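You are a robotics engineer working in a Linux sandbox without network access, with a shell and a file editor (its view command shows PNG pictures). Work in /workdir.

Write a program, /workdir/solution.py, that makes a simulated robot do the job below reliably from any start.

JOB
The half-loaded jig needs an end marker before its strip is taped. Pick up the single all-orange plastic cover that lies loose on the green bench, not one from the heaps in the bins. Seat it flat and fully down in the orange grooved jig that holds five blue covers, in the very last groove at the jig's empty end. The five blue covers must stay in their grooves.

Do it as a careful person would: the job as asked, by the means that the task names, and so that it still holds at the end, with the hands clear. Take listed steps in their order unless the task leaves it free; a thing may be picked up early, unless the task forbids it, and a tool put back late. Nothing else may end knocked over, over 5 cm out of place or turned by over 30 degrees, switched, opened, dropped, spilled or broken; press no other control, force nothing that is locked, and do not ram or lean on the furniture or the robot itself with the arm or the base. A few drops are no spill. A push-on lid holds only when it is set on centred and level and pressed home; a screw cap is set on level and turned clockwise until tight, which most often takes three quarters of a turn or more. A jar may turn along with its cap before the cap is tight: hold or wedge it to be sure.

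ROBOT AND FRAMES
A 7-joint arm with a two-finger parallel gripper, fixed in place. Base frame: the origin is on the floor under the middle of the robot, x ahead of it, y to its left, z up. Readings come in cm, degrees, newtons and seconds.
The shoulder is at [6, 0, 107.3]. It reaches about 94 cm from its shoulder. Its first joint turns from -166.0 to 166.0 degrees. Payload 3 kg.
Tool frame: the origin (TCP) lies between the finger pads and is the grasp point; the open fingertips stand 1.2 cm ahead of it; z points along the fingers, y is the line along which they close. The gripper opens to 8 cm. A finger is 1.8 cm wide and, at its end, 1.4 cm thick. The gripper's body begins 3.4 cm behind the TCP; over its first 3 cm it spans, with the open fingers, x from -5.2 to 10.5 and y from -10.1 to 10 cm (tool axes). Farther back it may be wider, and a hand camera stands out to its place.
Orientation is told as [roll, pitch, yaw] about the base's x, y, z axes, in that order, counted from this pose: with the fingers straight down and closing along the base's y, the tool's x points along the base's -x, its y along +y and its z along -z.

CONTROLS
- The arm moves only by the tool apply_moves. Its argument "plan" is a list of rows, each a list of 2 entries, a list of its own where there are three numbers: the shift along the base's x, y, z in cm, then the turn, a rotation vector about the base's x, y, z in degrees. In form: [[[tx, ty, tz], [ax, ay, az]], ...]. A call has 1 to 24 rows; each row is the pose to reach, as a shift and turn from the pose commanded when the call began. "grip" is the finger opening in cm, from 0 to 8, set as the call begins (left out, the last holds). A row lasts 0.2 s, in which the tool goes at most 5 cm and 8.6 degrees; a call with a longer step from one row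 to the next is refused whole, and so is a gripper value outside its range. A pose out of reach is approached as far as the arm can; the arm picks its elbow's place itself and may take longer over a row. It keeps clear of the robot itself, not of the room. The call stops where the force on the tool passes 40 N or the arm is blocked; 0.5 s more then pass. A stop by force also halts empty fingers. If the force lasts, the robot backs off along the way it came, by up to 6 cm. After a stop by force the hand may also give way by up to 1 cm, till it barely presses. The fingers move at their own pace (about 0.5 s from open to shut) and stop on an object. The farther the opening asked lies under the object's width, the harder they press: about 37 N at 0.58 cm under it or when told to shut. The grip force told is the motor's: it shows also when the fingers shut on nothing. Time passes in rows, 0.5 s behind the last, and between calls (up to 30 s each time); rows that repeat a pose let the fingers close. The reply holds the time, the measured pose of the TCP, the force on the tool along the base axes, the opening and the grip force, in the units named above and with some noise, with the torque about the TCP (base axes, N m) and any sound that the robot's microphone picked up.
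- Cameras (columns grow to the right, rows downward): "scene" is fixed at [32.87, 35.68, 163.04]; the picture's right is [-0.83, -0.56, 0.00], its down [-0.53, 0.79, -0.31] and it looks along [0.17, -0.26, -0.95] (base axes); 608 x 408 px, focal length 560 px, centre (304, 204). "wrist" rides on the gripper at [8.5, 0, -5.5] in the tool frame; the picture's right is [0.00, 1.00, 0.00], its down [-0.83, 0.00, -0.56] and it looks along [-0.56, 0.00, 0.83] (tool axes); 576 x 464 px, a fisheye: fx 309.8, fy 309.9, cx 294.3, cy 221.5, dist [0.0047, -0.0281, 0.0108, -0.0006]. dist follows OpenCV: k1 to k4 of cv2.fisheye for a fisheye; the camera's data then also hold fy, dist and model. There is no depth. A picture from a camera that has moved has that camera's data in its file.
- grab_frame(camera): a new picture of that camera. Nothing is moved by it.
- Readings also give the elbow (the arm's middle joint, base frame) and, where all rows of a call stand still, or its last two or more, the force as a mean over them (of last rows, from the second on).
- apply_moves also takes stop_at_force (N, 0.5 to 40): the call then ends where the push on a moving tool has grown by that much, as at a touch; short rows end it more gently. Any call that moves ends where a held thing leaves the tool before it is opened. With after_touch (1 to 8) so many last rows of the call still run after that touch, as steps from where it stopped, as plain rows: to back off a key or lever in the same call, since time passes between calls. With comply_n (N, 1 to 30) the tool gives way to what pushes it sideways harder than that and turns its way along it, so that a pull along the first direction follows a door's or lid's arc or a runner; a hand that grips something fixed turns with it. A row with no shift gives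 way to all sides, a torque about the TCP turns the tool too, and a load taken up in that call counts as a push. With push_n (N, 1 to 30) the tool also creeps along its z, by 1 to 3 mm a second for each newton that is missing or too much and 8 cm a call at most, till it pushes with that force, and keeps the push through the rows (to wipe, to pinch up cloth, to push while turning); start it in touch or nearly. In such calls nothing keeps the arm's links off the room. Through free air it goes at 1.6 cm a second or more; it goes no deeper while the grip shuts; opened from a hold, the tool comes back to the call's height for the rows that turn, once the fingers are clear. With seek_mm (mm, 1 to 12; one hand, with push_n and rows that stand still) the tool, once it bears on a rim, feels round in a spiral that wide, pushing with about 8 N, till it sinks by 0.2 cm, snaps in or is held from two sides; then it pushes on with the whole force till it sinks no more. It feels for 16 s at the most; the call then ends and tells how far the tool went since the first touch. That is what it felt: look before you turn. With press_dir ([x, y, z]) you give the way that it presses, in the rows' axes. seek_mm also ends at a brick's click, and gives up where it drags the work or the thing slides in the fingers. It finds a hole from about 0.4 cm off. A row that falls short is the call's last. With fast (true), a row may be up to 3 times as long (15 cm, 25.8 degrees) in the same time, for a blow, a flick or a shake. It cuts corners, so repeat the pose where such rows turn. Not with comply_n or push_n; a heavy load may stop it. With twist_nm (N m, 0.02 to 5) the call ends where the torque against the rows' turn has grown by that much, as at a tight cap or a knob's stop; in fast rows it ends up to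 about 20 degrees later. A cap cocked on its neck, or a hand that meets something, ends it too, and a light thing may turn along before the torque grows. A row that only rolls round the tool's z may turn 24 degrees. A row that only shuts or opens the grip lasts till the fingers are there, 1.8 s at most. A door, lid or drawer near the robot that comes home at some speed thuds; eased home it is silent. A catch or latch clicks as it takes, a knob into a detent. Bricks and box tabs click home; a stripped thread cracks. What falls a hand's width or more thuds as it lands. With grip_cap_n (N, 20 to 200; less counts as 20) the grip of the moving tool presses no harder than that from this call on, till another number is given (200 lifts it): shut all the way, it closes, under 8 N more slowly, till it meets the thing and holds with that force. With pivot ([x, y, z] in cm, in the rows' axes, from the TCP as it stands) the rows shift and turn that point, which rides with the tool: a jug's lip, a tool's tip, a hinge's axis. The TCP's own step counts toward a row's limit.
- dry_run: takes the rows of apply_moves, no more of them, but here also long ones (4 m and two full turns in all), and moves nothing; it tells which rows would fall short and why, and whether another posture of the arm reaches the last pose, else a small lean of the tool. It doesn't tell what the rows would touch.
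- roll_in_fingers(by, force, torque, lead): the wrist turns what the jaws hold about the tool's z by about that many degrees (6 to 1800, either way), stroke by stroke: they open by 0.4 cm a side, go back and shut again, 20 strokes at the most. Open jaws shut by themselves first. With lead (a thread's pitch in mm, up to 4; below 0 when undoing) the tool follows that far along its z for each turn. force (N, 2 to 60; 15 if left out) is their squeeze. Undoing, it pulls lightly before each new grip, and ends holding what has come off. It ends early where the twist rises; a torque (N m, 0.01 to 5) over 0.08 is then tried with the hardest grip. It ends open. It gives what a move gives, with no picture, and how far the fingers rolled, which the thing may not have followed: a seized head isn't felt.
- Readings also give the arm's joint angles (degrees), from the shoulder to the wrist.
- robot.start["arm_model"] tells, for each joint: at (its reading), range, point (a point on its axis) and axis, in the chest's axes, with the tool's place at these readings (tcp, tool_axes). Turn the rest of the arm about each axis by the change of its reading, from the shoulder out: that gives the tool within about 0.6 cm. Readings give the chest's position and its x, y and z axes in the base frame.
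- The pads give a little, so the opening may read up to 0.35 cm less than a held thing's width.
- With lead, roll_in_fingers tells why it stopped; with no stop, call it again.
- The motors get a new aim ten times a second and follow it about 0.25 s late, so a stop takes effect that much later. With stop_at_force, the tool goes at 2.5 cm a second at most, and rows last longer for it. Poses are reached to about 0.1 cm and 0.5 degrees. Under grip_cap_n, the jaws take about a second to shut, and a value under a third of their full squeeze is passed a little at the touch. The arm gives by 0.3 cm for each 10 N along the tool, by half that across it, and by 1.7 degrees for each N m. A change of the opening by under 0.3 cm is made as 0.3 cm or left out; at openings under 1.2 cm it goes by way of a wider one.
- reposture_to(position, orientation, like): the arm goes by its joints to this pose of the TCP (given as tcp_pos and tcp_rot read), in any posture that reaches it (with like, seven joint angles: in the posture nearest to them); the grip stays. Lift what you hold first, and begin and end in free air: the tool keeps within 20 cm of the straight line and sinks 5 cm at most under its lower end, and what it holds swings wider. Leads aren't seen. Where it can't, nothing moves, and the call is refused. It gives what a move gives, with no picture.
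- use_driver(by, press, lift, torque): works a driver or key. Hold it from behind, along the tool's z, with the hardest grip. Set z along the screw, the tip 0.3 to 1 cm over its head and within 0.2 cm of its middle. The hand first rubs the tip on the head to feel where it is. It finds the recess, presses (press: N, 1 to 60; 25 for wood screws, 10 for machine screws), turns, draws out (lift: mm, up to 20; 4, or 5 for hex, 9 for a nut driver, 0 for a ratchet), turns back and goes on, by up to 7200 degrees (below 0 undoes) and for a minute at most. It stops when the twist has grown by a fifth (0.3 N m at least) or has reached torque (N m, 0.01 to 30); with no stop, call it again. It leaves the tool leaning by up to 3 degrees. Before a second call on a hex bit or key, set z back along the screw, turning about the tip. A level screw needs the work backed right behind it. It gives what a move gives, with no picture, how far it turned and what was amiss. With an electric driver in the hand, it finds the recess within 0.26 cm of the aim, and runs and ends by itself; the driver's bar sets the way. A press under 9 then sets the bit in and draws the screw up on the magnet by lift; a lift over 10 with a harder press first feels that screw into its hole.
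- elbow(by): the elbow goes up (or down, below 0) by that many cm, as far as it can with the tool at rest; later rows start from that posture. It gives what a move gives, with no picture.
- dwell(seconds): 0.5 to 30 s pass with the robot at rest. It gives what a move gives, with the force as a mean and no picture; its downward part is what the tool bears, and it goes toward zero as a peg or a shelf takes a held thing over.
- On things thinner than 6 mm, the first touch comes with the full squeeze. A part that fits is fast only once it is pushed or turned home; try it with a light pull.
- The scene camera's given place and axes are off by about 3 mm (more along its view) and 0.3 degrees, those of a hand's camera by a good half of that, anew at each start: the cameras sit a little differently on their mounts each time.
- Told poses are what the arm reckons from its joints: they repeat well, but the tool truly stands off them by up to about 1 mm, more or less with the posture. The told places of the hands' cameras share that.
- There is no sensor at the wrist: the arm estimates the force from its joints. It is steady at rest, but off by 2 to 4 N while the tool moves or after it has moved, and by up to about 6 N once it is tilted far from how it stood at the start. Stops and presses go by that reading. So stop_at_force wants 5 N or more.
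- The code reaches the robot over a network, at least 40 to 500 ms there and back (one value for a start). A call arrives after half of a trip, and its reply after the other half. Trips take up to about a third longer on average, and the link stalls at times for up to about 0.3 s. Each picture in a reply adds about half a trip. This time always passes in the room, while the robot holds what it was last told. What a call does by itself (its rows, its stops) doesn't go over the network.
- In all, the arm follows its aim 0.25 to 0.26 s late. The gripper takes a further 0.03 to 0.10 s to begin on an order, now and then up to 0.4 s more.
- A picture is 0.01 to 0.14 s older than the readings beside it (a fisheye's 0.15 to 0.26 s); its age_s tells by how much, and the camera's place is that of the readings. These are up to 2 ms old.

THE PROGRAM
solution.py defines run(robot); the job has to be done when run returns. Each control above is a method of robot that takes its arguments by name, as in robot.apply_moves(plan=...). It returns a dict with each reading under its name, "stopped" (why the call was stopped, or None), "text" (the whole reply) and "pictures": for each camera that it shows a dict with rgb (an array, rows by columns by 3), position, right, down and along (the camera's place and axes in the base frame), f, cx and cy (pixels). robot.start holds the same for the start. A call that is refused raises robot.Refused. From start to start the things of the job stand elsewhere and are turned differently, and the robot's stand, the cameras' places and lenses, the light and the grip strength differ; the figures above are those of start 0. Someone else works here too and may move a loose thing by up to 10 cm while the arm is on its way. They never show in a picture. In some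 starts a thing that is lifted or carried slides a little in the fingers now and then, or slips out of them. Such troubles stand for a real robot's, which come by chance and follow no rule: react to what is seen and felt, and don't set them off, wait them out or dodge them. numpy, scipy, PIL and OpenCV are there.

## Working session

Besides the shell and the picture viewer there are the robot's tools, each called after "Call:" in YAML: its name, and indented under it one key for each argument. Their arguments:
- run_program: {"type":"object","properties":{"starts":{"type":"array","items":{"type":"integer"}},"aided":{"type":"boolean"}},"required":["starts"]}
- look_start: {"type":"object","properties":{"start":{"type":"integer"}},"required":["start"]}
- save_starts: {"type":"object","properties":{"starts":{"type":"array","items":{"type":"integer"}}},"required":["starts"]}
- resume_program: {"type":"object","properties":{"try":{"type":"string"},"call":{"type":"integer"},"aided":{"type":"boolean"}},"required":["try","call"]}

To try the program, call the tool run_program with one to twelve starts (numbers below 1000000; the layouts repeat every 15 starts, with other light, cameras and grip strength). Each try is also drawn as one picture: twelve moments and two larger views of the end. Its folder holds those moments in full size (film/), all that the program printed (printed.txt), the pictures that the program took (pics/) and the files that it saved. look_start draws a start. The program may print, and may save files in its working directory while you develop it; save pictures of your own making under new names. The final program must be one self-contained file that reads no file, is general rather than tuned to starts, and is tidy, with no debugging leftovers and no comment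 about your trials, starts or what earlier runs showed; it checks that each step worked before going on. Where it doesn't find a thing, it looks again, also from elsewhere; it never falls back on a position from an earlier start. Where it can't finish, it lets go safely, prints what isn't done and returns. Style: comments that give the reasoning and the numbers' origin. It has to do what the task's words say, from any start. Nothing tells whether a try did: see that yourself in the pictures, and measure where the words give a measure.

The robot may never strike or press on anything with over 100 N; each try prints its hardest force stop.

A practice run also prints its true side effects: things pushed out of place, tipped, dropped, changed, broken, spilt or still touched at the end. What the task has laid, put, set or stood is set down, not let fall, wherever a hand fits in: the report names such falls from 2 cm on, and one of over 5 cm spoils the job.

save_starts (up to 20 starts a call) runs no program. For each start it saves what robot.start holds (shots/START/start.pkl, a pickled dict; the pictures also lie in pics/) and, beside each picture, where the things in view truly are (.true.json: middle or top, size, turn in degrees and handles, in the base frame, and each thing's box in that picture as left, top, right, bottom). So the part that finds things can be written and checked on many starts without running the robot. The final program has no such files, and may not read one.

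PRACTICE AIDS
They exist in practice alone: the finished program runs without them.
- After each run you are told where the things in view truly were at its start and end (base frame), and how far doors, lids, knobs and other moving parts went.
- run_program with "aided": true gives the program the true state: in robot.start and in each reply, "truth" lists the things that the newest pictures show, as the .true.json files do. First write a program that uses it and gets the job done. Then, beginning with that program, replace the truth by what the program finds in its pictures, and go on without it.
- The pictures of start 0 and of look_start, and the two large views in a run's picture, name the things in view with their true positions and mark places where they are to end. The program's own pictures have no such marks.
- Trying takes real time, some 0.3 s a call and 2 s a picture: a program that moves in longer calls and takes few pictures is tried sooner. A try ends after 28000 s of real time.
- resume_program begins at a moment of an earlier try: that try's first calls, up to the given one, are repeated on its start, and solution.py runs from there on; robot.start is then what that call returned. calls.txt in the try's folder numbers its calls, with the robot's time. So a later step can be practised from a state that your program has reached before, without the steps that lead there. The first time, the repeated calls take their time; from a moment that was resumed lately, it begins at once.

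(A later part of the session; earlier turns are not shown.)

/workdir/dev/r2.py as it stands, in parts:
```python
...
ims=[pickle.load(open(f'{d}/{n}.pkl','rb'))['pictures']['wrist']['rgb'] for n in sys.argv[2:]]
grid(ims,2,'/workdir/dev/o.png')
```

Call:
run_program:
  starts: [5000,5001,5002,5003,5004,5005,5006,5007,5008,5009,5010,5011]

```text
start 5000: the program ran to its end; ended at 110 s after 67 calls; force stops 0; side effects: none; picture: runs/061_start5000/film.png
truly, at the start (base frame, cm): filmless cover middle [40.0, 65.6, 76.2], turned 5.0 degrees; tenth groove of jig 2 top [19.1, 68.1, 77.3], turned 55.0 degrees; plastic cover middle [30.1, 60.7, 77.6], turned 55.0 degrees; plastic cover middle [28.9, 61.5, 77.6], turned 55.0 degrees; plastic cover middle [27.7, 62.3, 77.6], turned 55.0 degrees; plastic cover middle [26.3, 63.0, 77.6], turned 55.0 degrees; plastic cover middle [25.3, 64.1, 77.6], turned 55.0 degrees; grooved jig number 2 middle [24.6, 64.3, 76.8], turned 55.0 degrees; plastic cover middle [26.7, 80.6, 82.2], turned -173.0 degrees
truly, at the end (base frame, cm): filmless cover middle [19.1, 68.1, 77.6], turned 55.0 degrees; tenth groove of jig 2 top [19.1, 68.1, 77.3], turned 56.0 degrees; plastic cover middle [25.3, 64.1, 77.6], turned 56.0 degrees; plastic cover middle [28.1, 82.4, 84.2], turned 8.0 degrees; plastic cover middle [26.7, 80.6, 82.2], turned -173.0 degrees; plastic cover middle [26.3, 63.0, 77.6], turned 56.0 degrees; plastic cover middle [26.3, 81.5, 82.6], turned 137.0 degrees; plastic cover middle [27.7, 62.3, 77.6], turned 56.0 degrees; plastic cover middle [20.8, 81.6, 81.9], turned -176.0 degrees; grooved jig number 2 middle [24.5, 64.3, 76.8], turned 56.0 degrees; plastic cover middle [26.8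, 83.4, 83.7], turned -95.0 degrees; plastic cover middle [27.4, 82.9, 83.2], turned -66.0 degrees; plastic cover middle [28.9, 61.5, 77.6], turned 56.0 degrees; plastic cover middle [30.1, 60.7, 77.6], turned 56.0 degrees; plastic cover middle [29.3, 81.9, 81.9], turned -96.0 degrees; plastic cover middle [25.7, 83.8, 82.4], turned 148.0 degrees
Done: the orange cover is seated in the last groove, the five blue ones are in theirs.

start 5001: the program ran to its end; ended at 94 s after 57 calls; force stops 0; side effects: none; picture: runs/061_start5001/film.png
truly, at the start (base frame, cm): filmless cover middle [41.0, 63.2, 76.2], turned 170.0 degrees; tenth groove of jig 2 top [14.1, 68.1, 77.3], turned 55.0 degrees
truly, at the end (base frame, cm): filmless cover middle [14.1, 68.2, 77.6], turned -125.0 degrees; tenth groove of jig 2 top [14.1, 68.1, 77.3], turned 55.0 degrees; plastic cover middle [20.3, 64.1, 77.6], turned 55.0 degrees; plastic cover middle [23.1, 82.4, 84.2], turned 8.0 degrees; plastic cover middle [21.3, 63.0, 77.6], turned 55.0 degrees; plastic cover middle [21.7, 80.6, 82.2], turned -173.0 degrees; plastic cover middle [21.3, 81.5, 82.6], turned 137.0 degrees; plastic cover middle [22.7, 62.3, 77.6], turned 55.0 degrees; grooved jig number 2 middle [19.6, 64.4, 76.8], turned 55.0 degrees; plastic cover middle [15.8, 81.6, 81.9], turned -176.0 degrees; plastic cover middle [21.8, 83.4, 83.7], turned -95.0 degrees; plastic cover middle [23.9, 61.5, 77.6], turned 55.0 degrees; plastic cover middle [22.4, 82.9, 83.2], turned -66.0 degrees; plastic cover middle [25.1, 60.7, 77.6], turned 55.0 degrees; plastic cover middle [24.3, 81.9, 81.9], turned -96.0 degrees; plastic cover middle [20.7, 83.8, 82.4], turned 148.0 degrees
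Done: the orange cover is seated in the last groove, the five blue ones are in theirs.

start 5002: the program ran to its end; ended at 73 s after 46 calls; force stops 0; side effects: none; picture: runs/061_start5002/film.png
truly, at the start (base frame, cm): filmless cover middle [28.4, 60.5, 76.2], turned 106.0 degrees; tenth groove of jig 2 top [9.1, 63.1, 77.3], turned 55.0 degrees
truly, at the end (base frame, cm): filmless cover middle [9.1, 63.2, 77.6], turned 56.0 degrees; tenth groove of jig 2 top [9.1, 63.1, 77.3], turned 55.0 degrees; plastic cover middle [15.3, 59.1, 77.6], turned 55.0 degrees; plastic cover middle [16.3, 58.0, 77.6], turned 55.0 degrees; plastic cover middle [18.1, 77.4, 84.2], turned 8.0 degrees; plastic cover middle [16.7, 75.6, 82.2], turned -173.0 degrees; plastic cover middle [17.7, 57.3, 77.6], turned 55.0 degrees; plastic cover middle [16.3, 76.5, 82.6], turned 137.0 degrees; grooved jig number 2 middle [14.5, 59.4, 76.8], turned 55.0 degrees; plastic cover middle [10.8, 76.6, 81.9], turned -176.0 degrees; plastic cover middle [18.9, 56.5, 77.6], turned 55.0 degrees; plastic cover middle [16.8, 78.4, 83.7], turned -95.0 degrees; plastic cover middle [17.4, 77.9, 83.2], turned -66.0 degrees; plastic cover middle [20.1, 55.7, 77.6], turned 55.0 degrees; plastic cover middle [19.3, 76.9, 81.9], turned -96.0 degrees; plastic cover middle [15.7, 78.8, 82.4], turned 148.0 degrees
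Done: the orange cover is seated in the last groove, the five blue ones are in theirs.

start 5003: the program ran to its end; ended at 165 s after 97 calls; force stops 0; side effects: none; picture: runs/061_start5003/film.png
truly, at the start (base frame, cm): filmless cover middle [33.2, 61.2, 76.2], turned -148.0 degrees; tenth groove of jig 2 top [14.1, 63.1, 77.3], turned 55.0 degrees; plastic cover middle [25.1, 55.7, 77.6], turned 55.0 degrees; plastic cover middle [23.9, 56.5, 77.6], turned 55.0 degrees; plastic cover middle [22.7, 57.3, 77.6], turned 55.0 degrees; plastic cover middle [21.3, 58.0, 77.6], turned 55.0 degrees; plastic cover middle [20.3, 59.1, 77.6], turned 55.0 degrees; plastic cover middle [68.6, 51.3, 76.2], turned -14.0 degrees; grooved jig number 2 middle [19.6, 59.3, 76.8], turned 55.0 degrees; plastic cover middle [63.4, 60.6, 77.6], turned -13.0 degrees; plastic cover middle [68.9, 52.8, 76.2], turned -15.0 degrees; plastic cover middle [69.2, 54.2, 76.2], turned -15.0 degrees; plastic cover middle [63.8, 62.1, 77.6], turned -13.0 degrees; plastic cover middle [69.6, 55.7, 76.2], turned -15.0 degrees
truly, at the end (base frame, cm): filmless cover middle [14.1, 63.1, 77.6], turned -125.0 degrees; tenth groove of jig 2 top [14.1, 63.1, 77.3], turned 55.0 degrees; plastic cover middle [20.3, 59.1, 77.6], turned 55.0 degrees; plastic cover middle [21.3, 58.0, 77.6], turned 55.0 degrees; plastic cover middle [23.1, 77.4, 84.2], turned 8.0 degrees; plastic cover middle [21.7, 75.6, 82.2], turned -173.0 degrees; plastic cover middle [22.7, 57.3, 77.6], turned 55.0 degrees; plastic cover middle [21.3, 76.5, 82.6], turned 137.0 degrees; grooved jig number 2 middle [19.6, 59.4, 76.8], turned 55.0 degrees; plastic cover middle [15.8, 76.6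, 81.9], turned -176.0 degrees; plastic cover middle [23.9, 56.5, 77.6], turned 55.0 degrees; plastic cover middle [21.8, 78.4, 83.7], turned -95.0 degrees; plastic cover middle [22.4, 77.9, 83.2], turned -66.0 degrees; plastic cover middle [25.1, 55.7, 77.6], turned 55.0 degrees; plastic cover middle [24.3, 76.9, 81.9], turned -96.0 degrees; plastic cover middle [20.7, 78.8, 82.4], turned 148.0 degrees
Done: the orange cover is seated in the last groove, the five blue ones are in theirs.

start 5004: the program ran to its end; ended at 122 s after 83 calls; force stops 0; side effects: none; picture: runs/061_start5004/film.png
truly, at the start (base frame, cm): filmless cover middle [33.2, 57.5, 76.2], turned 100.0 degrees; tenth groove of jig 2 top [9.1, 58.1, 77.3], turned 55.0 degrees; plastic cover middle [20.1, 50.7, 77.6], turned 55.0 degrees; plastic cover middle [18.9, 51.5, 77.6], turned 55.0 degrees; plastic cover middle [17.7, 52.3, 77.6], turned 55.0 degrees; plastic cover middle [63.6, 46.3, 76.2], turned -14.0 degrees
truly, at the end (base frame, cm): filmless cover middle [9.1, 58.1, 77.6], turned 56.0 degrees; tenth groove of jig 2 top [9.1, 58.1, 77.3], turned 55.0 degrees; plastic cover middle [15.3, 54.1, 77.6], turned 55.0 degrees; plastic cover middle [18.1, 72.4, 84.2], turned 8.0 degrees; plastic cover middle [16.3, 53.0, 77.6], turned 55.0 degrees; plastic cover middle [16.7, 70.6, 82.2], turned -173.0 degrees; plastic cover middle [16.3, 71.5, 82.6], turned 137.0 degrees; plastic cover middle [17.7, 52.3, 77.6], turned 55.0 degrees; grooved jig number 2 middle [14.6, 54.4, 76.8], turned 55.0 degrees; plastic cover middle [10.8, 71.6, 81.9], turned -176.0 degrees; plastic cover middle [18.9, 51.5, 77.6], turned 55.0 degrees; plastic cover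 middle [16.8, 73.4, 83.7], turned -95.0 degrees; plastic cover middle [17.4, 72.9, 83.2], turned -66.0 degrees; plastic cover middle [20.1, 50.7, 77.6], turned 55.0 degrees; plastic cover middle [19.3, 71.9, 81.9], turned -96.0 degrees; plastic cover middle [15.7, 73.8, 82.4], turned 148.0 degrees
Done: the orange cover is seated in the last groove, the five blue ones are in theirs.

start 5005: the program ran to its end; ended at 68 s after 47 calls; force stops 0; side effects: none; picture: runs/061_start5005/film.png
truly, at the start (base frame, cm): filmless cover middle [36.8, 62.3, 76.2], turned -179.0 degrees; tenth groove of jig 2 top [14.1, 63.1, 77.3], turned 55.0 degrees; batch ticket pad middle [-17.0, 61.0, 76.4], turned -3.0 degrees; plastic cover middle [20.3, 59.1, 77.6], turned 55.0 degrees; grooved jig number 2 middle [19.6, 59.3, 76.8], turned 55.0 degrees; plastic cover middle [21.3, 58.0, 77.6], turned 55.0 degrees; plastic cover middle [22.7, 57.3, 77.6], turned 55.0 degrees; plastic cover middle [23.9, 56.5, 77.6], turned 55.0 degrees; plastic cover middle [25.1, 55.7, 77.6], turned 55.0 degrees; batch ticket pad middle [-16.0, 73.0, 76.4], turned 4.0 degrees; plastic cover middle [15.8, 76.6, 81.9], turned -176.0 degrees; plastic cover middle [13.9, 79.0, 82.4], turned 31.0 degrees; plastic cover middle [13.4, 80.3, 81.9], turned 124.0 degrees
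truly, at the end (base frame, cm): filmless cover middle [14.0, 63.1, 77.6], turned -125.0 degrees; tenth groove of jig 2 top [14.1, 63.1, 77.3], turned 56.0 degrees; plastic cover middle [20.3, 59.1, 77.6], turned 56.0 degrees; plastic cover middle [23.1, 77.4, 84.2], turned 8.0 degrees; plastic cover middle [21.3, 58.1, 77.6], turned 56.0 degrees; plastic cover middle [21.7, 75.6, 82.2], turned -173.0 degrees; plastic cover middle [21.3, 76.5, 82.6], turned 137.0 degrees; plastic cover middle [22.7, 57.4, 77.6], turned 56.0 degrees; plastic cover middle [15.8, 76.6, 81.9], turned -176.0 degrees; grooved jig number 2 middle [19.6, 59.4, 76.8], turned 56.0 degrees; plastic cover middle [21.8, 78.4, 83.7], turned -95.0 degrees; plastic cover middle [22.4, 77.9, 83.2], turned -66.0 degrees; plastic cover middle [23.9, 56.5, 77.6], turned 56.0 degrees; plastic cover middle [25.1, 55.7, 77.6], turned 56.0 degrees; plastic cover middle [24.3, 76.9, 81.9], turned -96.0 degrees; plastic cover middle [13.9, 79.0, 82.4], turned 31.0 degrees
Done: the orange cover is seated in the last groove, the five blue ones are in theirs.

start 5006: the program ran to its end; ended at 70 s after 47 calls; force stops 0; side effects: none; picture: runs/061_start5006/film.png
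truly, at the start (base frame, cm): filmless cover middle [31.4, 58.5, 76.2], turned 159.0 degrees; tenth groove of jig 2 top [9.1, 63.1, 77.3], turned 55.0 degrees; plastic cover middle [63.6, 51.3, 76.2], turned -14.0 degrees; plastic cover middle [63.9, 52.8, 76.2], turned -15.0 degrees; plastic cover middle [64.2, 54.2, 76.2], turned -15.0 degrees; plastic cover middle [64.6, 55.7, 76.2], turned -15.0 degrees; plastic cover middle [58.4, 60.6, 77.6], turned -13.0 degrees
truly, at the end (base frame, cm): filmless cover middle [9.0, 63.1, 77.6], turned -124.0 degrees; tenth groove of jig 2 top [9.1, 63.1, 77.3], turned 55.0 degrees; plastic cover middle [15.3, 59.1, 77.6], turned 55.0 degrees; plastic cover middle [18.1, 77.4, 84.2], turned 8.0 degrees; plastic cover middle [16.3, 58.0, 77.6], turned 55.0 degrees; plastic cover middle [16.7, 75.6, 82.2], turned -173.0 degrees; plastic cover middle [16.3, 76.5, 82.6], turned 137.0 degrees; plastic cover middle [17.7, 57.3, 77.6], turned 55.0 degrees; grooved jig number 2 middle [14.5, 59.4, 76.8], turned 55.0 degrees; plastic cover middle [10.8, 76.6, 81.9], turned -176.0 degrees; plastic cover middle [16.8, 78.4, 83.7], turned -95.0 degrees; plastic cover middle [18.9, 56.5, 77.6], turned 55.0 degrees; plastic cover middle [17.4, 77.9, 83.2], turned -66.0 degrees; plastic cover middle [20.1, 55.7, 77.6], turned 55.0 degrees; plastic cover middle [19.3, 76.9, 81.9], turned -96.0 degrees; plastic cover middle [15.7, 78.8, 82.4], turned 148.0 degrees
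Done: the orange cover is seated in the last groove, the five blue ones are in theirs.

start 5007: the program ran to its end; ended at 136 s after 87 calls; force stops 0; side effects: none; picture: runs/061_start5007/film.png
truly, at the start (base frame, cm): filmless cover middle [34.4, 58.8, 76.2], turned -61.0 degrees; tenth groove of jig 2 top [14.1, 63.1, 77.3], turned 55.0 degrees; plastic cover middle [21.3, 58.0, 77.6], turned 55.0 degrees; plastic cover middle [20.3, 59.1, 77.6], turned 55.0 degrees; plastic cover middle [22.7, 57.3, 77.6], turned 55.0 degrees; plastic cover middle [23.9, 56.5, 77.6], turned 55.0 degrees; plastic cover middle [25.1, 55.7, 77.6], turned 55.0 degrees; grooved jig number 2 middle [19.6, 59.3, 76.8], turned 55.0 degrees; plastic cover middle [21.7, 75.6, 82.2], turned -173.0 degrees; plastic cover middle [21.3, 76.5, 82.6], turned 137.0 degrees; plastic cover middle [15.8, 76.6, 81.9], turned -176.0 degrees; plastic cover middle [23.1, 77.4, 84.2], turned 8.0 degrees; plastic cover middle [22.4, 77.9, 83.2], turned -66.0 degrees; plastic cover middle [21.8, 78.4, 83.7], turned -95.0 degrees; plastic cover middle [24.3, 76.9, 81.9], turned -96.0 degrees; plastic cover middle [13.9, 79.0, 82.4], turned 31.0 degrees
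truly, at the end (base frame, cm): filmless cover middle [14.0, 63.0, 77.6], turned -125.0 degrees; tenth groove of jig 2 top [14.1, 63.1, 77.3], turned 55.0 degrees; plastic cover middle [20.3, 59.1, 77.6], turned 55.0 degrees; plastic cover middle [23.1, 77.4, 84.2], turned 8.0 degrees; plastic cover middle [21.3, 58.0, 77.6], turned 55.0 degrees; plastic cover middle [21.7, 75.6, 82.2], turned -173.0 degrees; plastic cover middle [21.3, 76.5, 82.6], turned 137.0 degrees; plastic cover middle [22.7, 57.3, 77.6], turned 55.0 degrees; plastic cover middle [15.8, 76.6, 81.9], turned -176.0 degrees; grooved jig number 2 middle [19.6, 59.4, 76.8], turned 55.0 degrees; plastic cover middle [21.8, 78.4, 83.7], turned -95.0 degrees; plastic cover middle [23.9, 56.5, 77.6], turned 55.0 degrees; plastic cover middle [22.4, 77.9, 83.2], turned -66.0 degrees; plastic cover middle [25.1, 55.7, 77.6], turned 55.0 degrees; plastic cover middle [24.3, 76.9, 81.9], turned -96.0 degrees; plastic cover middle [13.9, 79.0, 82.4], turned 31.0 degrees
Done: the orange cover is seated in the last groove, the five blue ones are in theirs.

start 5008: the program ran to its end; ended at 309 s after 188 calls; force stops 0; side effects: none; picture: runs/061_start5008/film.png
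truly, at the start (base frame, cm): filmless cover middle [28.9, 63.0, 76.2], turned 105.0 degrees; tenth groove of jig 2 top [9.1, 68.1, 77.3], turned 55.0 degrees; plastic cover middle [20.1, 60.7, 77.6], turned 55.0 degrees; plastic cover middle [63.6, 56.3, 76.2], turned -14.0 degrees
truly, at the end (base frame, cm): filmless cover middle [9.0, 68.1, 77.6], turned -125.0 degrees; tenth groove of jig 2 top [9.1, 68.1, 77.3], turned 55.0 degrees; plastic cover middle [15.3, 64.1, 77.6], turned 55.0 degrees; plastic cover middle [18.1, 82.4, 84.2], turned 8.0 degrees; plastic cover middle [16.3, 63.0, 77.6], turned 55.0 degrees; plastic cover middle [16.7, 80.6, 82.2], turned -173.0 degrees; plastic cover middle [16.3, 81.5, 82.6], turned 137.0 degrees; plastic cover middle [17.7, 62.3, 77.6], turned 55.0 degrees; plastic cover middle [10.8, 81.6, 81.9], turned -176.0 degrees; grooved jig number 2 middle [14.5, 64.4, 76.8], turned 55.0 degrees; plastic cover middle [16.8, 83.4, 83.7], turned -95.0 degrees; plastic cover middle [17.4, 82.9, 83.2], turned -66.0 degrees; plastic cover middle [18.9, 61.5, 77.6], turned 55.0 degrees; plastic cover middle [20.1, 60.7, 77.6], turned 55.0 degrees; plastic cover middle [19.3, 81.9, 81.9], turned -96.0 degrees; plastic cover middle [8.9, 84.0, 82.4], turned 31.0 degrees
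Done: the orange cover is seated in the last groove, the five blue ones are in theirs.

start 5009: the program ran to its end; ended at 70 s after 47 calls; force stops 0; side effects: none; picture: runs/061_start5009/film.png
truly, at the start (base frame, cm): filmless cover middle [38.5, 58.0, 76.2], turned 33.0 degrees; tenth groove of jig 2 top [19.1, 63.1, 77.3], turned 55.0 degrees; batch ticket pad middle [-12.0, 61.0, 76.4], turned -3.0 degrees; batch ticket pad middle [-11.0, 73.0, 76.4], turned 4.0 degrees; plastic cover middle [25.3, 59.1, 77.6], turned 55.0 degrees; grooved jig number 2 middle [24.6, 59.3, 76.8], turned 55.0 degrees; plastic cover middle [26.3, 58.0, 77.6], turned 55.0 degrees; plastic cover middle [27.7, 57.3, 77.6], turned 55.0 degrees; plastic cover middle [20.8, 76.6, 81.9], turned -176.0 degrees; plastic cover middle [18.9, 79.0, 82.4], turned 31.0 degrees; plastic cover middle [28.9, 56.5, 77.6], turned 55.0 degrees
truly, at the end (base frame, cm): filmless cover middle [19.1, 63.2, 77.6], turned 56.0 degrees; tenth groove of jig 2 top [19.1, 63.1, 77.3], turned 56.0 degrees; plastic cover middle [25.3, 59.1, 77.6], turned 56.0 degrees; plastic cover middle [28.1, 77.4, 84.2], turned 8.0 degrees; plastic cover middle [26.7, 75.6, 82.2], turned -173.0 degrees; plastic cover middle [26.3, 58.0, 77.6], turned 56.0 degrees; plastic cover middle [26.3, 76.5, 82.6], turned 137.0 degrees; plastic cover middle [27.7, 57.3, 77.6], turned 56.0 degrees; plastic cover middle [20.8, 76.6, 81.9], turned -176.0 degrees; grooved jig number 2 middle [24.6, 59.4, 76.8], turned 56.0 degrees; plastic cover middle [26.8, 78.4, 83.7], turned -95.0 degrees; plastic cover middle [27.4, 77.9, 83.2], turned -66.0 degrees; plastic cover middle [28.9, 56.5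, 77.6], turned 56.0 degrees; plastic cover middle [30.1, 55.7, 77.6], turned 56.0 degrees; plastic cover middle [29.3, 76.9, 81.9], turned -96.0 degrees; plastic cover middle [18.9, 79.0, 82.4], turned 31.0 degrees
Done: the orange cover is seated in the last groove, the five blue ones are in theirs.

start 5010: the program ran to its end; ended at 219 s after 122 calls; force stops 0; side effects: none; picture: runs/061_start5010/film.png
truly, at the start (base frame, cm): filmless cover middle [64.4, 15.5, 76.2], turned 19.0 degrees; tenth groove of jig 2 top [47.5, 34.7, 77.3], turned 11.0 degrees; batch ticket pad middle [24.0, 55.2, 76.4], turned -48.0 degrees; plastic cover middle [49.0, 27.5, 77.6], turned 11.0 degrees; plastic cover middle [49.0, 26.0, 77.6], turned 11.0 degrees; grooved jig number 2 middle [48.7, 28.2, 76.8], turned 11.0 degrees; plastic cover middle [49.5, 24.5, 77.6], turned 11.0 degrees; plastic cover middle [49.8, 23.1, 77.6], turned 11.0 degrees; plastic cover middle [50.0, 21.6, 77.6], turned 11.0 degrees; batch ticket pad middle [33.2, 62.9, 76.4], turned -41.0 degrees; plastic cover middle [58.3, 43.0, 81.9], turned 139.0 degrees; plastic cover middle [58.6, 46.0, 82.4], turned -14.0 degrees
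truly, at the end (base frame, cm): filmless cover middle [47.5, 34.7, 77.6], turned 11.0 degrees; tenth groove of jig 2 top [47.5, 34.7, 77.3], turned 11.0 degrees; plastic cover middle [48.6, 27.4, 77.6], turned 11.0 degrees; plastic cover middle [64.0, 38.4, 84.2], turned -37.0 degrees; plastic cover middle [49.1, 26.0, 77.6], turned 11.0 degrees; plastic cover middle [61.7, 38.2, 82.2], turned 142.0 degrees; plastic cover middle [62.1, 39.0, 82.6], turned 92.0 degrees; plastic cover middle [49.5, 24.6, 77.6], turned 11.0 degrees; plastic cover middle [58.3, 43.0, 81.9], turned 139.0 degrees; grooved jig number 2 middle [48.7, 28.2, 76.8], turned 11.0 degrees; plastic cover middle [63.8, 40.0, 83.7], turned -140.0 degrees; plastic cover middle [63.8, 39.3, 83.2], turned -111.0 degrees; plastic cover middle [49.8, 23.1, 77.6], turned 11.0 degrees; plastic cover middle [50.1, 21.6, 77.6], turned 11.0 degrees; plastic cover middle [64.5, 37.2, 81.9], turned -141.0 degrees; plastic cover middle [63.3, 41.1, 82.4], turned 103.0 degrees
Done: the orange cover is seated in the last groove, the five blue ones are in theirs.

start 5011: the program ran to its end; ended at 162 s after 74 calls; force stops 0; side effects: none; picture: runs/061_start5011/film.png
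truly, at the start (base frame, cm): filmless cover middle [41.1, 65.8, 76.2], turned 140.0 degrees; tenth groove of jig 2 top [19.1, 68.1, 77.3], turned 55.0 degrees; batch ticket pad middle [-12.0, 66.0, 76.4], turned -3.0 degrees; batch ticket pad middle [-11.0, 78.0, 76.4], turned 4.0 degrees
truly, at the end (base frame, cm): filmless cover middle [19.1, 68.1, 77.6], turned 56.0 degrees; tenth groove of jig 2 top [19.1, 68.1, 77.3], turned 55.0 degrees; plastic cover middle [25.3, 64.1, 77.6], turned 55.0 degrees; plastic cover middle [28.1, 82.4, 84.2], turned 8.0 degrees; plastic cover middle [26.3, 63.0, 77.6], turned 55.0 degrees; plastic cover middle [26.7, 80.6, 82.2], turned -173.0 degrees; plastic cover middle [26.3, 81.5, 82.6], turned 137.0 degrees; plastic cover middle [27.7, 62.3, 77.6], turned 55.0 degrees; plastic cover middle [20.8, 81.6, 81.9], turned -176.0 degrees; grooved jig number 2 middle [24.6, 64.4, 76.8], turned 55.0 degrees; plastic cover middle [26.8, 83.4, 83.7], turned -95.0 degrees; plastic cover middle [27.4, 82.9, 83.2], turned -66.0 degrees; plastic cover middle [28.9, 61.5, 77.6], turned 55.0 degrees; plastic cover middle [30.1, 60.7, 77.6], turned 55.0 degrees; plastic cover middle [29.3, 81.9, 81.9], turned -96.0 degrees; plastic cover middle [18.9, 84.0, 82.4], turned 31.0 degrees
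Done: the orange cover is seated in the last groove, the five blue ones are in theirs.
```

```bash
cd /workdir; ls runs/061_start5008 runs/061_start5008/pics | head -30 | tr '\n' ' '; cat > dev/end.py <<'E'
import glob,cv2,numpy as np,sys
ims=[]
for d in sorted(glob.glob('/workdir/runs/%s_start*'%sys.argv[1])):
    f=sorted(glob.glob(d+'/pics/*wrist*.png'))[-2];im=cv2.imread(f);h,w=im.shape[:2];im=cv2.resize(im[:int(h*.72),int(w*.15):int(w*.85)],(320,264));cv2.putText(im,d[-4:],(5,20),0,.6,(0,255,255),2);ims.append(im)
while len(ims)%4: ims.append(ims[0]*0)
cv2.imwrite('/workdir/dev/o.png',np.vstack([np.hstack(ims[i:i+4]) for i in range(0,len(ims),4)]))
E
python dev/end.py 061
```

```text
runs/061_start5008: calls.txt film film.png pics printed.txt solution.py  runs/061_start5008/pics: 000_scene.json 000_scene.png 000_wrist.json 000_wrist.png 001_scene.json 001_scene.png 003_wrist.json 003_wrist.png 005_scene.json 005_scene.png 007_wrist.json 007_wrist.png 008_scene.json 008_scene.png 010_wrist.json 010_wrist.png 014_wrist.json 014_wrist.png 017_wrist.json 017_wrist.png 021_wrist.json 
```

View /workdir/dev/o.png

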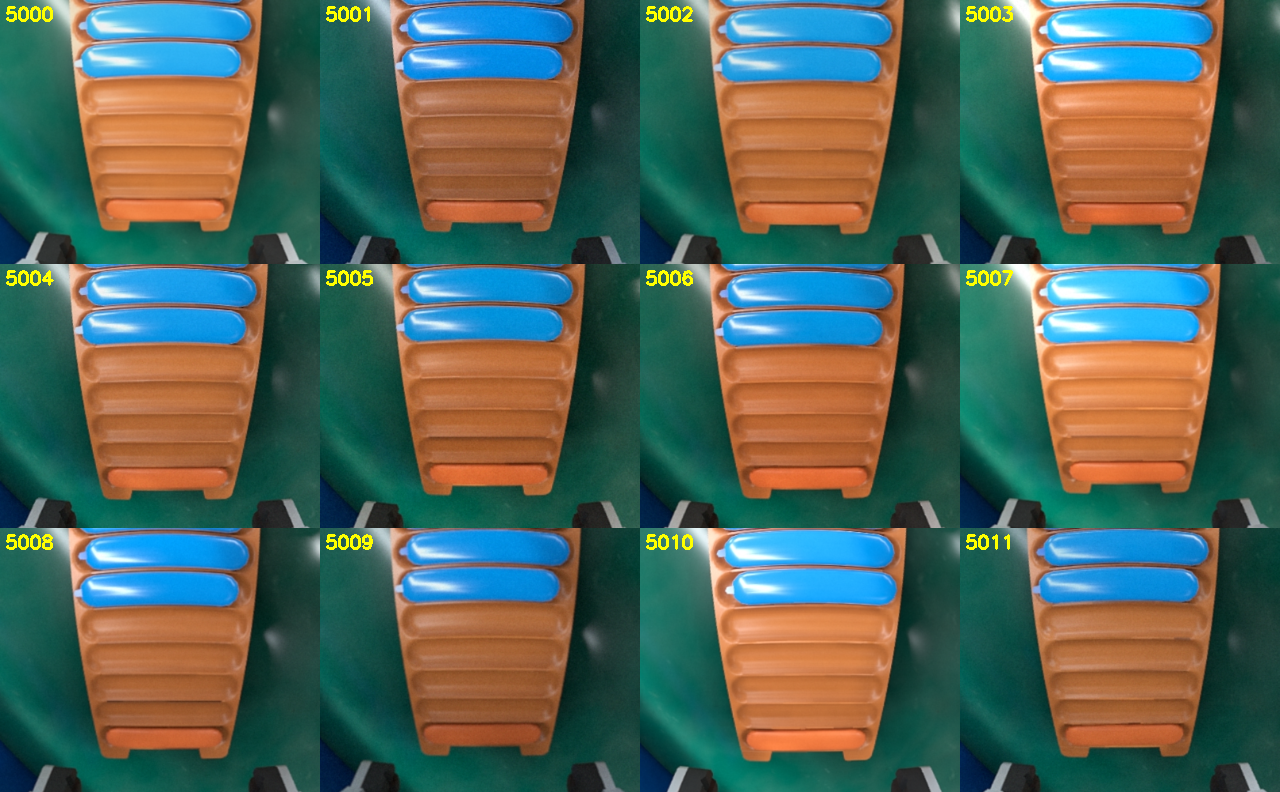

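```bash
cd /workdir; diff solution.py dev/final_a.py && echo same; for s in 5000 5001 5002 5003 5004 5005 5006 5007 5008 5009 5010 5011; do echo "== $s: $(wc -l < runs/061_start$s/calls.txt) calls"; cat runs/061_start$s/printed.txt; done; ls runs/061_start5008; head -20 runs/061_start5008/calls.txt
```

```text
same
== 5000: 67 calls
Done: the orange cover is seated in the last groove, the five blue ones are in theirs.
== 5001: 57 calls
Done: the orange cover is seated in the last groove, the five blue ones are in theirs.
== 5002: 46 calls
Done: the orange cover is seated in the last groove, the five blue ones are in theirs.
== 5003: 97 calls
Done: the orange cover is seated in the last groove, the five blue ones are in theirs.
== 5004: 83 calls
Done: the orange cover is seated in the last groove, the five blue ones are in theirs.
== 5005: 47 calls
Done: the orange cover is seated in the last groove, the five blue ones are in theirs.
== 5006: 47 calls
Done: the orange cover is seated in the last groove, the five blue ones are in theirs.
== 5007: 87 calls
Done: the orange cover is seated in the last groove, the five blue ones are in theirs.
== 5008: 188 calls
Done: the orange cover is seated in the last groove, the five blue ones are in theirs.
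== 5009: 47 calls
Done: the orange cover is seated in the last groove, the five blue ones are in theirs.
== 5010: 122 calls
Done: the orange cover is seated in the last groove, the five blue ones are in theirs.
== 5011: 73 calls
Done: the orange cover is seated in the last groove, the five blue ones are in theirs.
calls.txt
film
film.png
pics
printed.txt
solution.py
1 0.1 s grab_frame
2 5.2 s apply_moves
3 5.2 s grab_frame
4 5.3 s grab_frame
5 7.3 s apply_moves
6 7.3 s grab_frame
7 7.4 s grab_frame
8 9.9 s apply_moves
9 10.0 s grab_frame
10 11.1 s apply_moves
11 14.5 s apply_moves
12 14.7 s grab_frame
13 15.8 s apply_moves
14 17.9 s apply_moves
15 17.9 s grab_frame
16 19.0 s apply_moves
17 23.1 s apply_moves
18 23.1 s grab_frame
19 24.8 s apply_moves
20 27.0 s apply_moves
```

```bash
cd /workdir; sed -n 1,420p solution.py
```

```text
"""Seat the loose orange cover in the last groove of the half-loaded jig.

The jig and the cover are found by colour and size in top views made from the camera
pictures. The cover is taken by its two ends, since a pinch across its boat-shaped
width rolls it over, and is carried low. Over the jig, cover and groove are measured in
one and the same wrist picture, so that the camera's mounting error cancels. Heights
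that matter are felt by a light touch. Whatever goes amiss, the cover is sought anew
and the next step is chosen from how it lies.

Units: cm, degrees, newtons. A yaw is a turn about the base's z.
"""
from dataclasses import dataclass, replace
from functools import cached_property

import cv2
import numpy as np
from scipy.ndimage import gaussian_filter1d
from scipy.optimize import least_squares
from scipy.spatial.transform import Rotation

# The parts and the workplace, as measured.
BENCH_Z = 76.0          # nominal; refined from the jig's apparent size and by touch
COVER_L, COVER_W = 6.2, 1.3
COVER_RIM = 0.38        # 0.5 cm thick, flat on top and boat-shaped below: widest this far above its keel
JIG_L, JIG_W, JIG_H = 16.8, 7.2, 1.6
GROOVE_DEPTH, PITCH = 0.3, 1.48
GROOVES = (np.arange(10) - 4.5) * PITCH   # along the jig, from the blue end to the empty one
BLUE_COUNT = 5
BIN_H = 7.5

# The arm and the hand, from their data sheet.
TIP = 1.2               # the fingertips stand this far ahead of the TCP
FINGER_W, FINGER_T = 1.8, 1.4
SHOULDER = np.array([6.0, 0.0])
REACH = 79.0            # of the 94 cm, what is left at bench height with the fingers down
UPRIGHT_JOINTS = (0.0, 0.0, 125.0, 0.0, 55.0)   # the second to the sixth, with the elbow up and the fingers down

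# The mast on the robot's own stand, as measured; at 163 cm it is too tall to pass over. The
# way from behind it, as (bearing, reach, z): back off, fold up, pass between it and the shoulder.
MAST = np.array([-16.5, 17.3])
PAST_MAST = ((170, 45, 110), (178, 25, 125), (178, 12, 140), (80, 12, 140), (70, 35, 120))

# Heights of the fingertips over the bench. The cover is carried at the least that will
# do, since from a few cm a dropped one bounces off and turns over.
SKIM_H = 1.0            # over bare bench
OVER_JIG_H = 2.3        # 0.5 cm over the covers in a jig
OVER_BIN_H = 4.3        # the hand's body passes 0.7 cm over a bin's rim
HOVER_H = 11.0          # the fingers too are well over the bins
SURVEY_H = 25.0         # the wrist camera takes in jig, cover and bin together

# Openings of the fingers.
ENDS_OPEN = 7.6         # 0.7 cm to spare at each end of the cover
GROOVE_OPEN = 7.0       # the fingertips still stand on the jig's 7.2 cm top
HOLD = 5.4              # far enough under its length for the full squeeze; too wide to catch it as it slips
PINCH_OPEN = 4.0        # across it, with 1.3 cm to spare for a cover that is hard to see

# The leans at which the camera, and the body's other side, come down to the bench.
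GRIP_LEAN, FREE_LEAN = -34.0, 60.0
DRAG_LEAN = 30.0        # lifts the camera over a bin's rim, and lengthens the reach

ATTEMPTS = 24


# ---------------------------------------------------------------- geometry

def heading(yaw):
    return np.array([np.cos(np.radians(yaw)), np.sin(np.radians(yaw))])


def bearing(points):
    """The direction in which points lie from the shoulder."""
    return np.degrees(np.arctan2(points[..., 1] - SHOULDER[1], points[..., 0] - SHOULDER[0]))


def wrap(angle, period=360.0):
    return (angle + period / 2) % period - period / 2


def lattice(x0, x1, y0, y1, step):
    """Points that fill a rectangle, its border included."""
    xs = np.linspace(x0, x1, max(2, round((x1 - x0) / step) + 1))
    ys = np.linspace(y0, y1, max(2, round((y1 - y0) / step) + 1))
    return np.stack(np.meshgrid(xs, ys), -1).reshape(-1, 2)


@dataclass
class Pose:
    """A thing's middle, the height of its outline, and where its long axis points.

    The jig's axis points to its empty end. A slope above 0 lifts the end that the
    axis points to.
    """
    x: float
    y: float
    z: float
    yaw: float
    slope: float = 0.0

    @property
    def xy(self):
        return np.array([self.x, self.y])

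    def world(self, local):
        """Base-frame points for points (along, across) in the thing's own plane."""
        local = np.asarray(local, float)
        along, across = local[..., :1], local[..., 1:]
        rise = np.radians(self.slope)
        xy = self.xy + along * np.cos(rise) * heading(self.yaw) + across * heading(self.yaw + 90)
        return np.concatenate([xy, self.z + along * np.sin(rise)], -1)

    def local(self, points):
        offset = np.asarray(points, float)[..., :2] - self.xy
        return np.stack([offset @ heading(self.yaw), offset @ heading(self.yaw + 90)], -1)


def box_distance(pose, length, width, points):
    """Distance of points from a rectangle, below 0 inside it."""
    out = np.abs(pose.local(points)) - [length / 2, width / 2]
    return np.linalg.norm(np.maximum(out, 0), axis=-1) + np.minimum(out.max(-1), 0)


def jig_outline():
    """Points and outward normals on the long sides and the four ears of the jig's top.

    The notches between the ears are left out: a cover beside one would pass for its edge.
    """
    rows = []
    for side in (-1, 1):
        rows += [(x, side * JIG_W / 2, 0, side) for x in np.linspace(-7.8, 7.8, 40)]
        for ear in (-1, 1):
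            rows += [(side * JIG_L / 2, ear * y, side, 0) for y in np.linspace(2.35, 3.15, 9)]
    return np.array(rows, float)


def cover_outline():
    """Points and outward normals on the cover's rim: two straights, two half circles."""
    radius, straight = COVER_W / 2, (COVER_L - COVER_W) / 2
    rows = []
    for side in (-1, 1):
        rows += [(x, side * radius, 0, side) for x in np.linspace(-straight, straight, 25)]
        for angle in np.linspace(-70, 70, 15):
            nx, ny = heading(angle)
            rows.append((side * (straight + radius * nx), radius * ny, side * nx, ny))
    return np.array(rows, float)


JIG_OUTLINE, COVER_OUTLINE = jig_outline(), cover_outline()
COVER_ENDS = np.array([[-COVER_L / 2, 0], [COVER_L / 2, 0]])
COVER_CORE = lattice(-2.4, 2.4, -0.3, 0.3, 0.2)[None]


# ---------------------------------------------------------------- pictures

def white_balance(picture):
    """Channel gains that make the picture's dull parts (floor, arm, fingers) grey."""
    rgb = cv2.blur(np.asarray(picture["rgb"], np.float32)[..., :3], (5, 5)).reshape(-1, 3)
    high, low = rgb.max(1), rgb.min(1)
    dull = rgb[(high - low < 0.35 * high) & (high > 50) & (high < 235)]
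    if len(dull) < 2000:
        return np.ones(3, np.float32)
    return np.median(dull.mean(1, keepdims=True) / dull, axis=0)


class View:
    """One picture: its camera model and its colour classes."""

    def __init__(self, picture, gains):
        self.cam = picture
        self.position = np.array(picture["position"], float)
        self.axes = np.array([picture["right"], picture["down"], picture["along"]], float)
        self.rgb = np.asarray(picture["rgb"], np.float32)[..., :3] * gains
        self.r, self.g, self.b = cv2.split(cv2.GaussianBlur(self.rgb, (0, 0), 0.7))

    def project(self, points):
        x, y, z = np.moveaxis((np.asarray(points, float) - self.position) @ self.axes.T, -1, 0)
        radius = np.hypot(x, y) + 1e-9
        if self.cam.get("model") == "fisheye":
            angle = np.arctan2(radius, z)
            bend = sum(k * angle ** (2 * i + 2) for i, k in enumerate(self.cam["dist"]))
            scale = np.where(angle < 1.4, angle * (1 + bend), 9.0) / radius
        else:
            scale = 1 / np.maximum(z, 1e-3)
        return np.stack([self.cam["cx"] + self.cam["f"] * scale * x,
                         self.cam["cy"] + self.cam.get("fy", self.cam["f"]) * scale * y], -1)

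    def sample(self, image, points):
        """An image's values at a 2-D array of base-frame points; 0 outside the picture."""
        pixels = self.project(points).astype(np.float32)
        return cv2.remap(image.astype(np.float32), pixels[..., 0], pixels[..., 1], cv2.INTER_LINEAR)

    # The classes are ratios between channels, so that exposure matters little. Orange is
    # kept wide, since it turns pale yellow where it is overexposed.
    @cached_property
    def orange(self):
        r, g, b = self.r, self.g, self.b
        return (r - b > 0.13 * r + 10) & (r - g > 0.15 * (r - b)) & (g - b > -0.1 * r)

    @cached_property
    def blue(self):
        return (self.b - self.r > 0.2 * self.b + 10) & (self.b - self.g > 0.08 * (self.b - self.r))

    @cached_property
    def bin_blue(self):
        """The bins' blue has less green in it than the covers' film."""
        return self.blue & (self.g - self.r < 0.55 * (self.b - self.r))

    @cached_property
    def lit_blue(self):
        """Bright enough for a bin's rim; its walls, which seem wider from above, are darker."""
        return self.b > 0.8 * np.percentile(self.b[self.bin_blue], 70) if self.bin_blue.any() else self.blue

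    @cached_property
    def green(self):
        return (self.g - self.r > 0.15 * self.g + 3) & (self.g > self.b)

    @cached_property
    def linear(self):
        """The colours in linear light (display gamma 2.2), where white sheen just adds."""
        return (self.rgb / 255) ** 2.2

    @cached_property
    def warmth(self):
        """High on lit orange; low on the jig's shaded walls, the bench and its glare."""
        r, _, b = cv2.split(self.linear)
        return r - b

    @cached_property
    def hue(self):
        """0 for red, 1 for yellow."""
        r, g, b = cv2.split(cv2.GaussianBlur(self.linear, (0, 0), 1.0))
        return (g - b) / np.maximum(r - b, 1e-4)


class TopView:
    """A square, level patch of the world as a View shows it."""

    def __init__(self, view, centre, z, half, cell):
        self.view, self.cell, self.z = view, cell, z
        self.corner = np.asarray(centre, float)[:2] - half
        ticks = np.arange(0, 2 * half + cell / 2, cell)
        self.xy = self.corner + np.stack(np.meshgrid(ticks, ticks), -1)
        points = np.dstack([self.xy, np.full(self.xy.shape[:2], z)])
        self.pixels = view.project(points).astype(np.float32)

    def warp(self, image):
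        return cv2.remap(image.astype(np.float32), self.pixels, None, cv2.INTER_LINEAR)

    def mask(self, image):
        return self.warp(image) > 0.5

    def at(self, image, points):
        """Values of a top-view image at base-frame points."""
        index = np.rint((points[..., :2] - self.corner) / self.cell).astype(int)
        index = np.clip(index, 0, len(image) - 1)
        return image[index[..., 1], index[..., 0]]

    def silhouette(self, jig):
        """What the jig, top and walls, takes up of this view."""
        eye = self.view.position
        rays = [eye[:2] + (self.xy - eye[:2]) * (z - eye[2]) / (self.z - eye[2])
                for z in np.linspace(jig.z - JIG_H, jig.z, 3)]
        return box_distance(jig, JIG_L, JIG_W, rays).min(0) < 0.1

    def disc(self, radius):
        size = 2 * round(radius / self.cell) + 1
        return cv2.getStructuringElement(cv2.MORPH_ELLIPSE, (size, size))

    def grown(self, mask, radius):
        return cv2.dilate(mask.astype(np.uint8), self.disc(radius)) > 0

    def closed(self, mask, radius):
        return cv2.morphologyEx(mask.astype(np.uint8), cv2.MORPH_CLOSE, self.disc(radius)) > 0

    def opened(self, mask, radius):
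        return cv2.morphologyEx(mask.astype(np.uint8), cv2.MORPH_OPEN, self.disc(radius)) > 0

    def distances(self, mask):
        """How far each cell is from the nearest one of the mask."""
        return cv2.distanceTransform((~mask).astype(np.uint8), cv2.DIST_L2, 5) * self.cell

    def blobs(self, mask, least, most):
        """The connected parts of a mask with an area (cm2) between these limits."""
        count, labels, stats, _ = cv2.connectedComponentsWithStats(mask.astype(np.uint8))
        areas = stats[:, cv2.CC_STAT_AREA] * self.cell ** 2
        return [labels == i for i in range(1, count) if least <= areas[i] <= most]


def find_edges(view, image, outline, pose, reach):
    """Where `image` falls off along each normal of an outline, within `reach` of it.

    Gives the indices of the outline points that have such an edge, and its offsets.
    """
    spacing = 0.02
    steps = np.arange(-reach - 0.2, reach + 0.21, spacing)
    rays = pose.world(outline[:, None, :2] + steps[:, None] * outline[:, None, 2:])
    pixels = view.project(rays)
    in_picture = ((pixels > 1) & (pixels < np.array(image.shape[::-1]) - 2)).all((1, 2))
    level = cv2.GaussianBlur(view.sample(image, rays), (0, 0), 2.0, sigmaY=1e-3)
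    fall = -np.gradient(level, axis=1)
    margin = round(0.2 / spacing)
    peak = fall[:, margin:-margin].argmax(1) + margin
    rows = np.arange(len(outline))
    inner, outer = level[rows, peak - margin], level[rows, peak + margin]
    # Contrast is judged ray by ray, as the hand's shadow takes up to 9/10 of the light.
    clear = (inner > 0.03 * np.percentile(inner, 80) + 1e-4) & (outer < 0.6 * inner)
    use = np.flatnonzero(in_picture & clear & (peak > margin) & (peak < len(steps) - margin - 1))
    return use, steps[peak[use]]


def fit_outline(view, image, outline, guess, freedom, reaches):
    """Lay an outline on the edges of `image`. Gives the pose and which points met an edge.

    `freedom` is the prior spread of x, y, z, yaw and slope; `reaches` are the search
    distances of the rounds. A sixth unknown is how many pixels blur has moved all edges out.
    """
    first = np.array([guess.x, guess.y, guess.z, guess.yaw, guess.slope])
    pose, change = guess, np.zeros(6)
    met = np.zeros(len(outline), bool)
    for reach in reaches:
        use, offsets = find_edges(view, image, outline, pose, reach)
        met[:] = False
        if len(use) < 12:
            break
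        points, normals = outline[use, :2], outline[use, 2:]
        edges = view.project(pose.world(points + offsets[:, None] * normals))
        here = view.project(pose.world(points))
        tangent = view.project(pose.world(points + normals[:, ::-1] * [0.01, -0.01])) - here
        outward = tangent[:, ::-1] * [1, -1] / np.linalg.norm(tangent, axis=1, keepdims=True)
        outward *= np.sign(((view.project(pose.world(points + 0.01 * normals)) - here) * outward).sum(1))[:, None]

        def misses(change):
            model = view.project(Pose(*(first + change[:5] * freedom)).world(points))
            return ((model - edges) * outward).sum(1) + 0.3 * change[5]

        def residuals(change):
            miss = misses(change)   # Cauchy-damped from a pixel on, so that strays count little
            return np.concatenate([np.sign(miss) * np.sqrt(np.log1p(miss ** 2)), change])

        change = least_squares(residuals, change, max_nfev=30).x
        pose = Pose(*(first + change[:5] * freedom))
        met[use] = np.abs(misses(change)) < 1.5
    return pose, met


def find_jig(view, centre, bench, half=45.0):
    """The jig with blue covers in one half and bare grooves in the other, or None."""
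    top = TopView(view, centre, bench + JIG_H, half, 0.2)
    orange, blue = top.mask(view.orange), top.mask(view.blue)
    blue = top.closed(blue, 0.5)   # bridges the ribs and the glints on the film
    solid = top.closed(orange | blue, 0.3)
    blue_part, bare_part = lattice(-7.0, -0.5, -2.5, 2.5, 0.7), lattice(0.6, 7.2, -3.0, 3.0, 0.7)
    around = JIG_OUTLINE[::3, :2] + 1.6 * JIG_OUTLINE[::3, 2:]
    best, best_score = None, 0.72
    for blob in top.blobs(blue, 22, 60):   # five covers side by side fill 7.2 x 6.2 cm
        for yaw in np.arange(0, 360, 3.0):
            middle = top.xy[blob].mean(0) - GROOVES[2] * heading(yaw)
            pose = Pose(*middle, top.z, yaw)
            score = (top.at(blue, pose.world(blue_part)).mean()
                     * top.at(orange, pose.world(bare_part)).mean()
                     * (1 - 0.7 * top.at(solid, pose.world(around)).mean()))
            if score > best_score:
                best, best_score = pose, score
    return best and refine_jig(view, best, (1.0, 0.6, 0.3))


def refine_jig(view, guess, reaches, height_freedom=0.2):
    """The jig fitted to the edges of its top face, or None if it is not at the guess."""
    jig, met = fit_outline(view, view.warmth, JIG_OUTLINE, guess,
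                           (1, 1, height_freedom, 5, 1e-3), reaches)
    nx, ny = JIG_OUTLINE[met, 2:].T
    # Both long sides and the empty end must be seen, for they fix the last groove.
    if min((ny > 0).sum(), (ny < 0).sum()) < 8 or (nx > 0).sum() < 6:
        return None
    return jig


def groove(jig, index=-1):
    """The pose of a cover that lies fully down in that groove."""
    x, y, z = jig.world([GROOVES[index], 0.0])
    return Pose(x, y, z - GROOVE_DEPTH + COVER_RIM, jig.yaw - 90)


def find_cover_on_bench(view, centre, bench, jig=None, half=45.0):
    """A lone orange bar of the cover's size with bench around it, or None.

    The covers in the bins fail this: they have no green around them.
    """
    top = TopView(view, centre, bench + COVER_RIM, half, 0.15)
    orange, blue, green = top.mask(view.orange), top.mask(view.blue), top.mask(view.green)
    red_level, green_level, hue = top.warp(view.r), top.warp(view.g), top.warp(view.hue)
    pictured = np.pad(top.mask(np.ones_like(view.r))[1:-1, 1:-1], 1)
    # Against the jig or the amber tape (hue 0.8, the cover's 0.3) it shows once they are cut away.
    hidden = top.silhouette(jig) if jig else np.zeros_like(orange)
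    orange, blue = orange & ~hidden, blue & ~hidden
    masks = top.closed(orange, 0.15), top.opened(orange & (hue < 0.55), 0.3)
    best, best_misfit = None, 1.0
    for blob in (blob for mask in masks for blob in top.blobs(mask, 4.0, 13.0)):   # it covers 7.7 cm2
        points = top.xy[blob]
        middle = points.mean(0)
        edge = top.grown(blob, 0.5) & ~blob
        ring = top.grown(blob, 2.5) & ~blob & ~edge
        # Parts of jigs make orange bars too: where cut off, beside blue covers, or as
        # side walls, which are darker than the bench. Glare may whiten much of the
        # bench, hence only a fifth of it need be green.
        if (not pictured[edge].all() or blue[edge].mean() > 0.15 or green[ring].mean() < 0.2
                or np.median(red_level[blob]) < np.median(green_level[ring & green])):
            continue
        if np.median(hue[blob]) > 0.6 and green[edge].mean() < 0.15:
            continue   # a patch of a yellow ticket pad
        spread, axes = np.linalg.eigh(np.cov(points.T))
        width, length = np.sqrt(spread * 12) * [1.02, 1.04]   # a bar's sides, for rounded ends
        # Blur and the cover's own side add about 0.2 cm to its width. The jig may hide 0.4,
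        # and out in the open a bar 0.7 narrower is the cover standing on its edge.
        slack = 0.4 if hidden[edge].mean() > 0.15 else 0.7 if green[ring].mean() > 0.8 else 0.0
        misfit = np.linalg.norm([(length - COVER_L) / 1.1, (width - COVER_W - 0.2 + slack / 2) / (0.6 + slack / 2),
                                 (orange | blue)[ring].mean() / 0.6, np.linalg.norm(middle - centre[:2]) / 80])
        if misfit < best_misfit:
            best, best_misfit = Pose(*middle, top.z, np.degrees(np.arctan2(axes[1, 1], axes[0, 1]))), misfit
    return best
```

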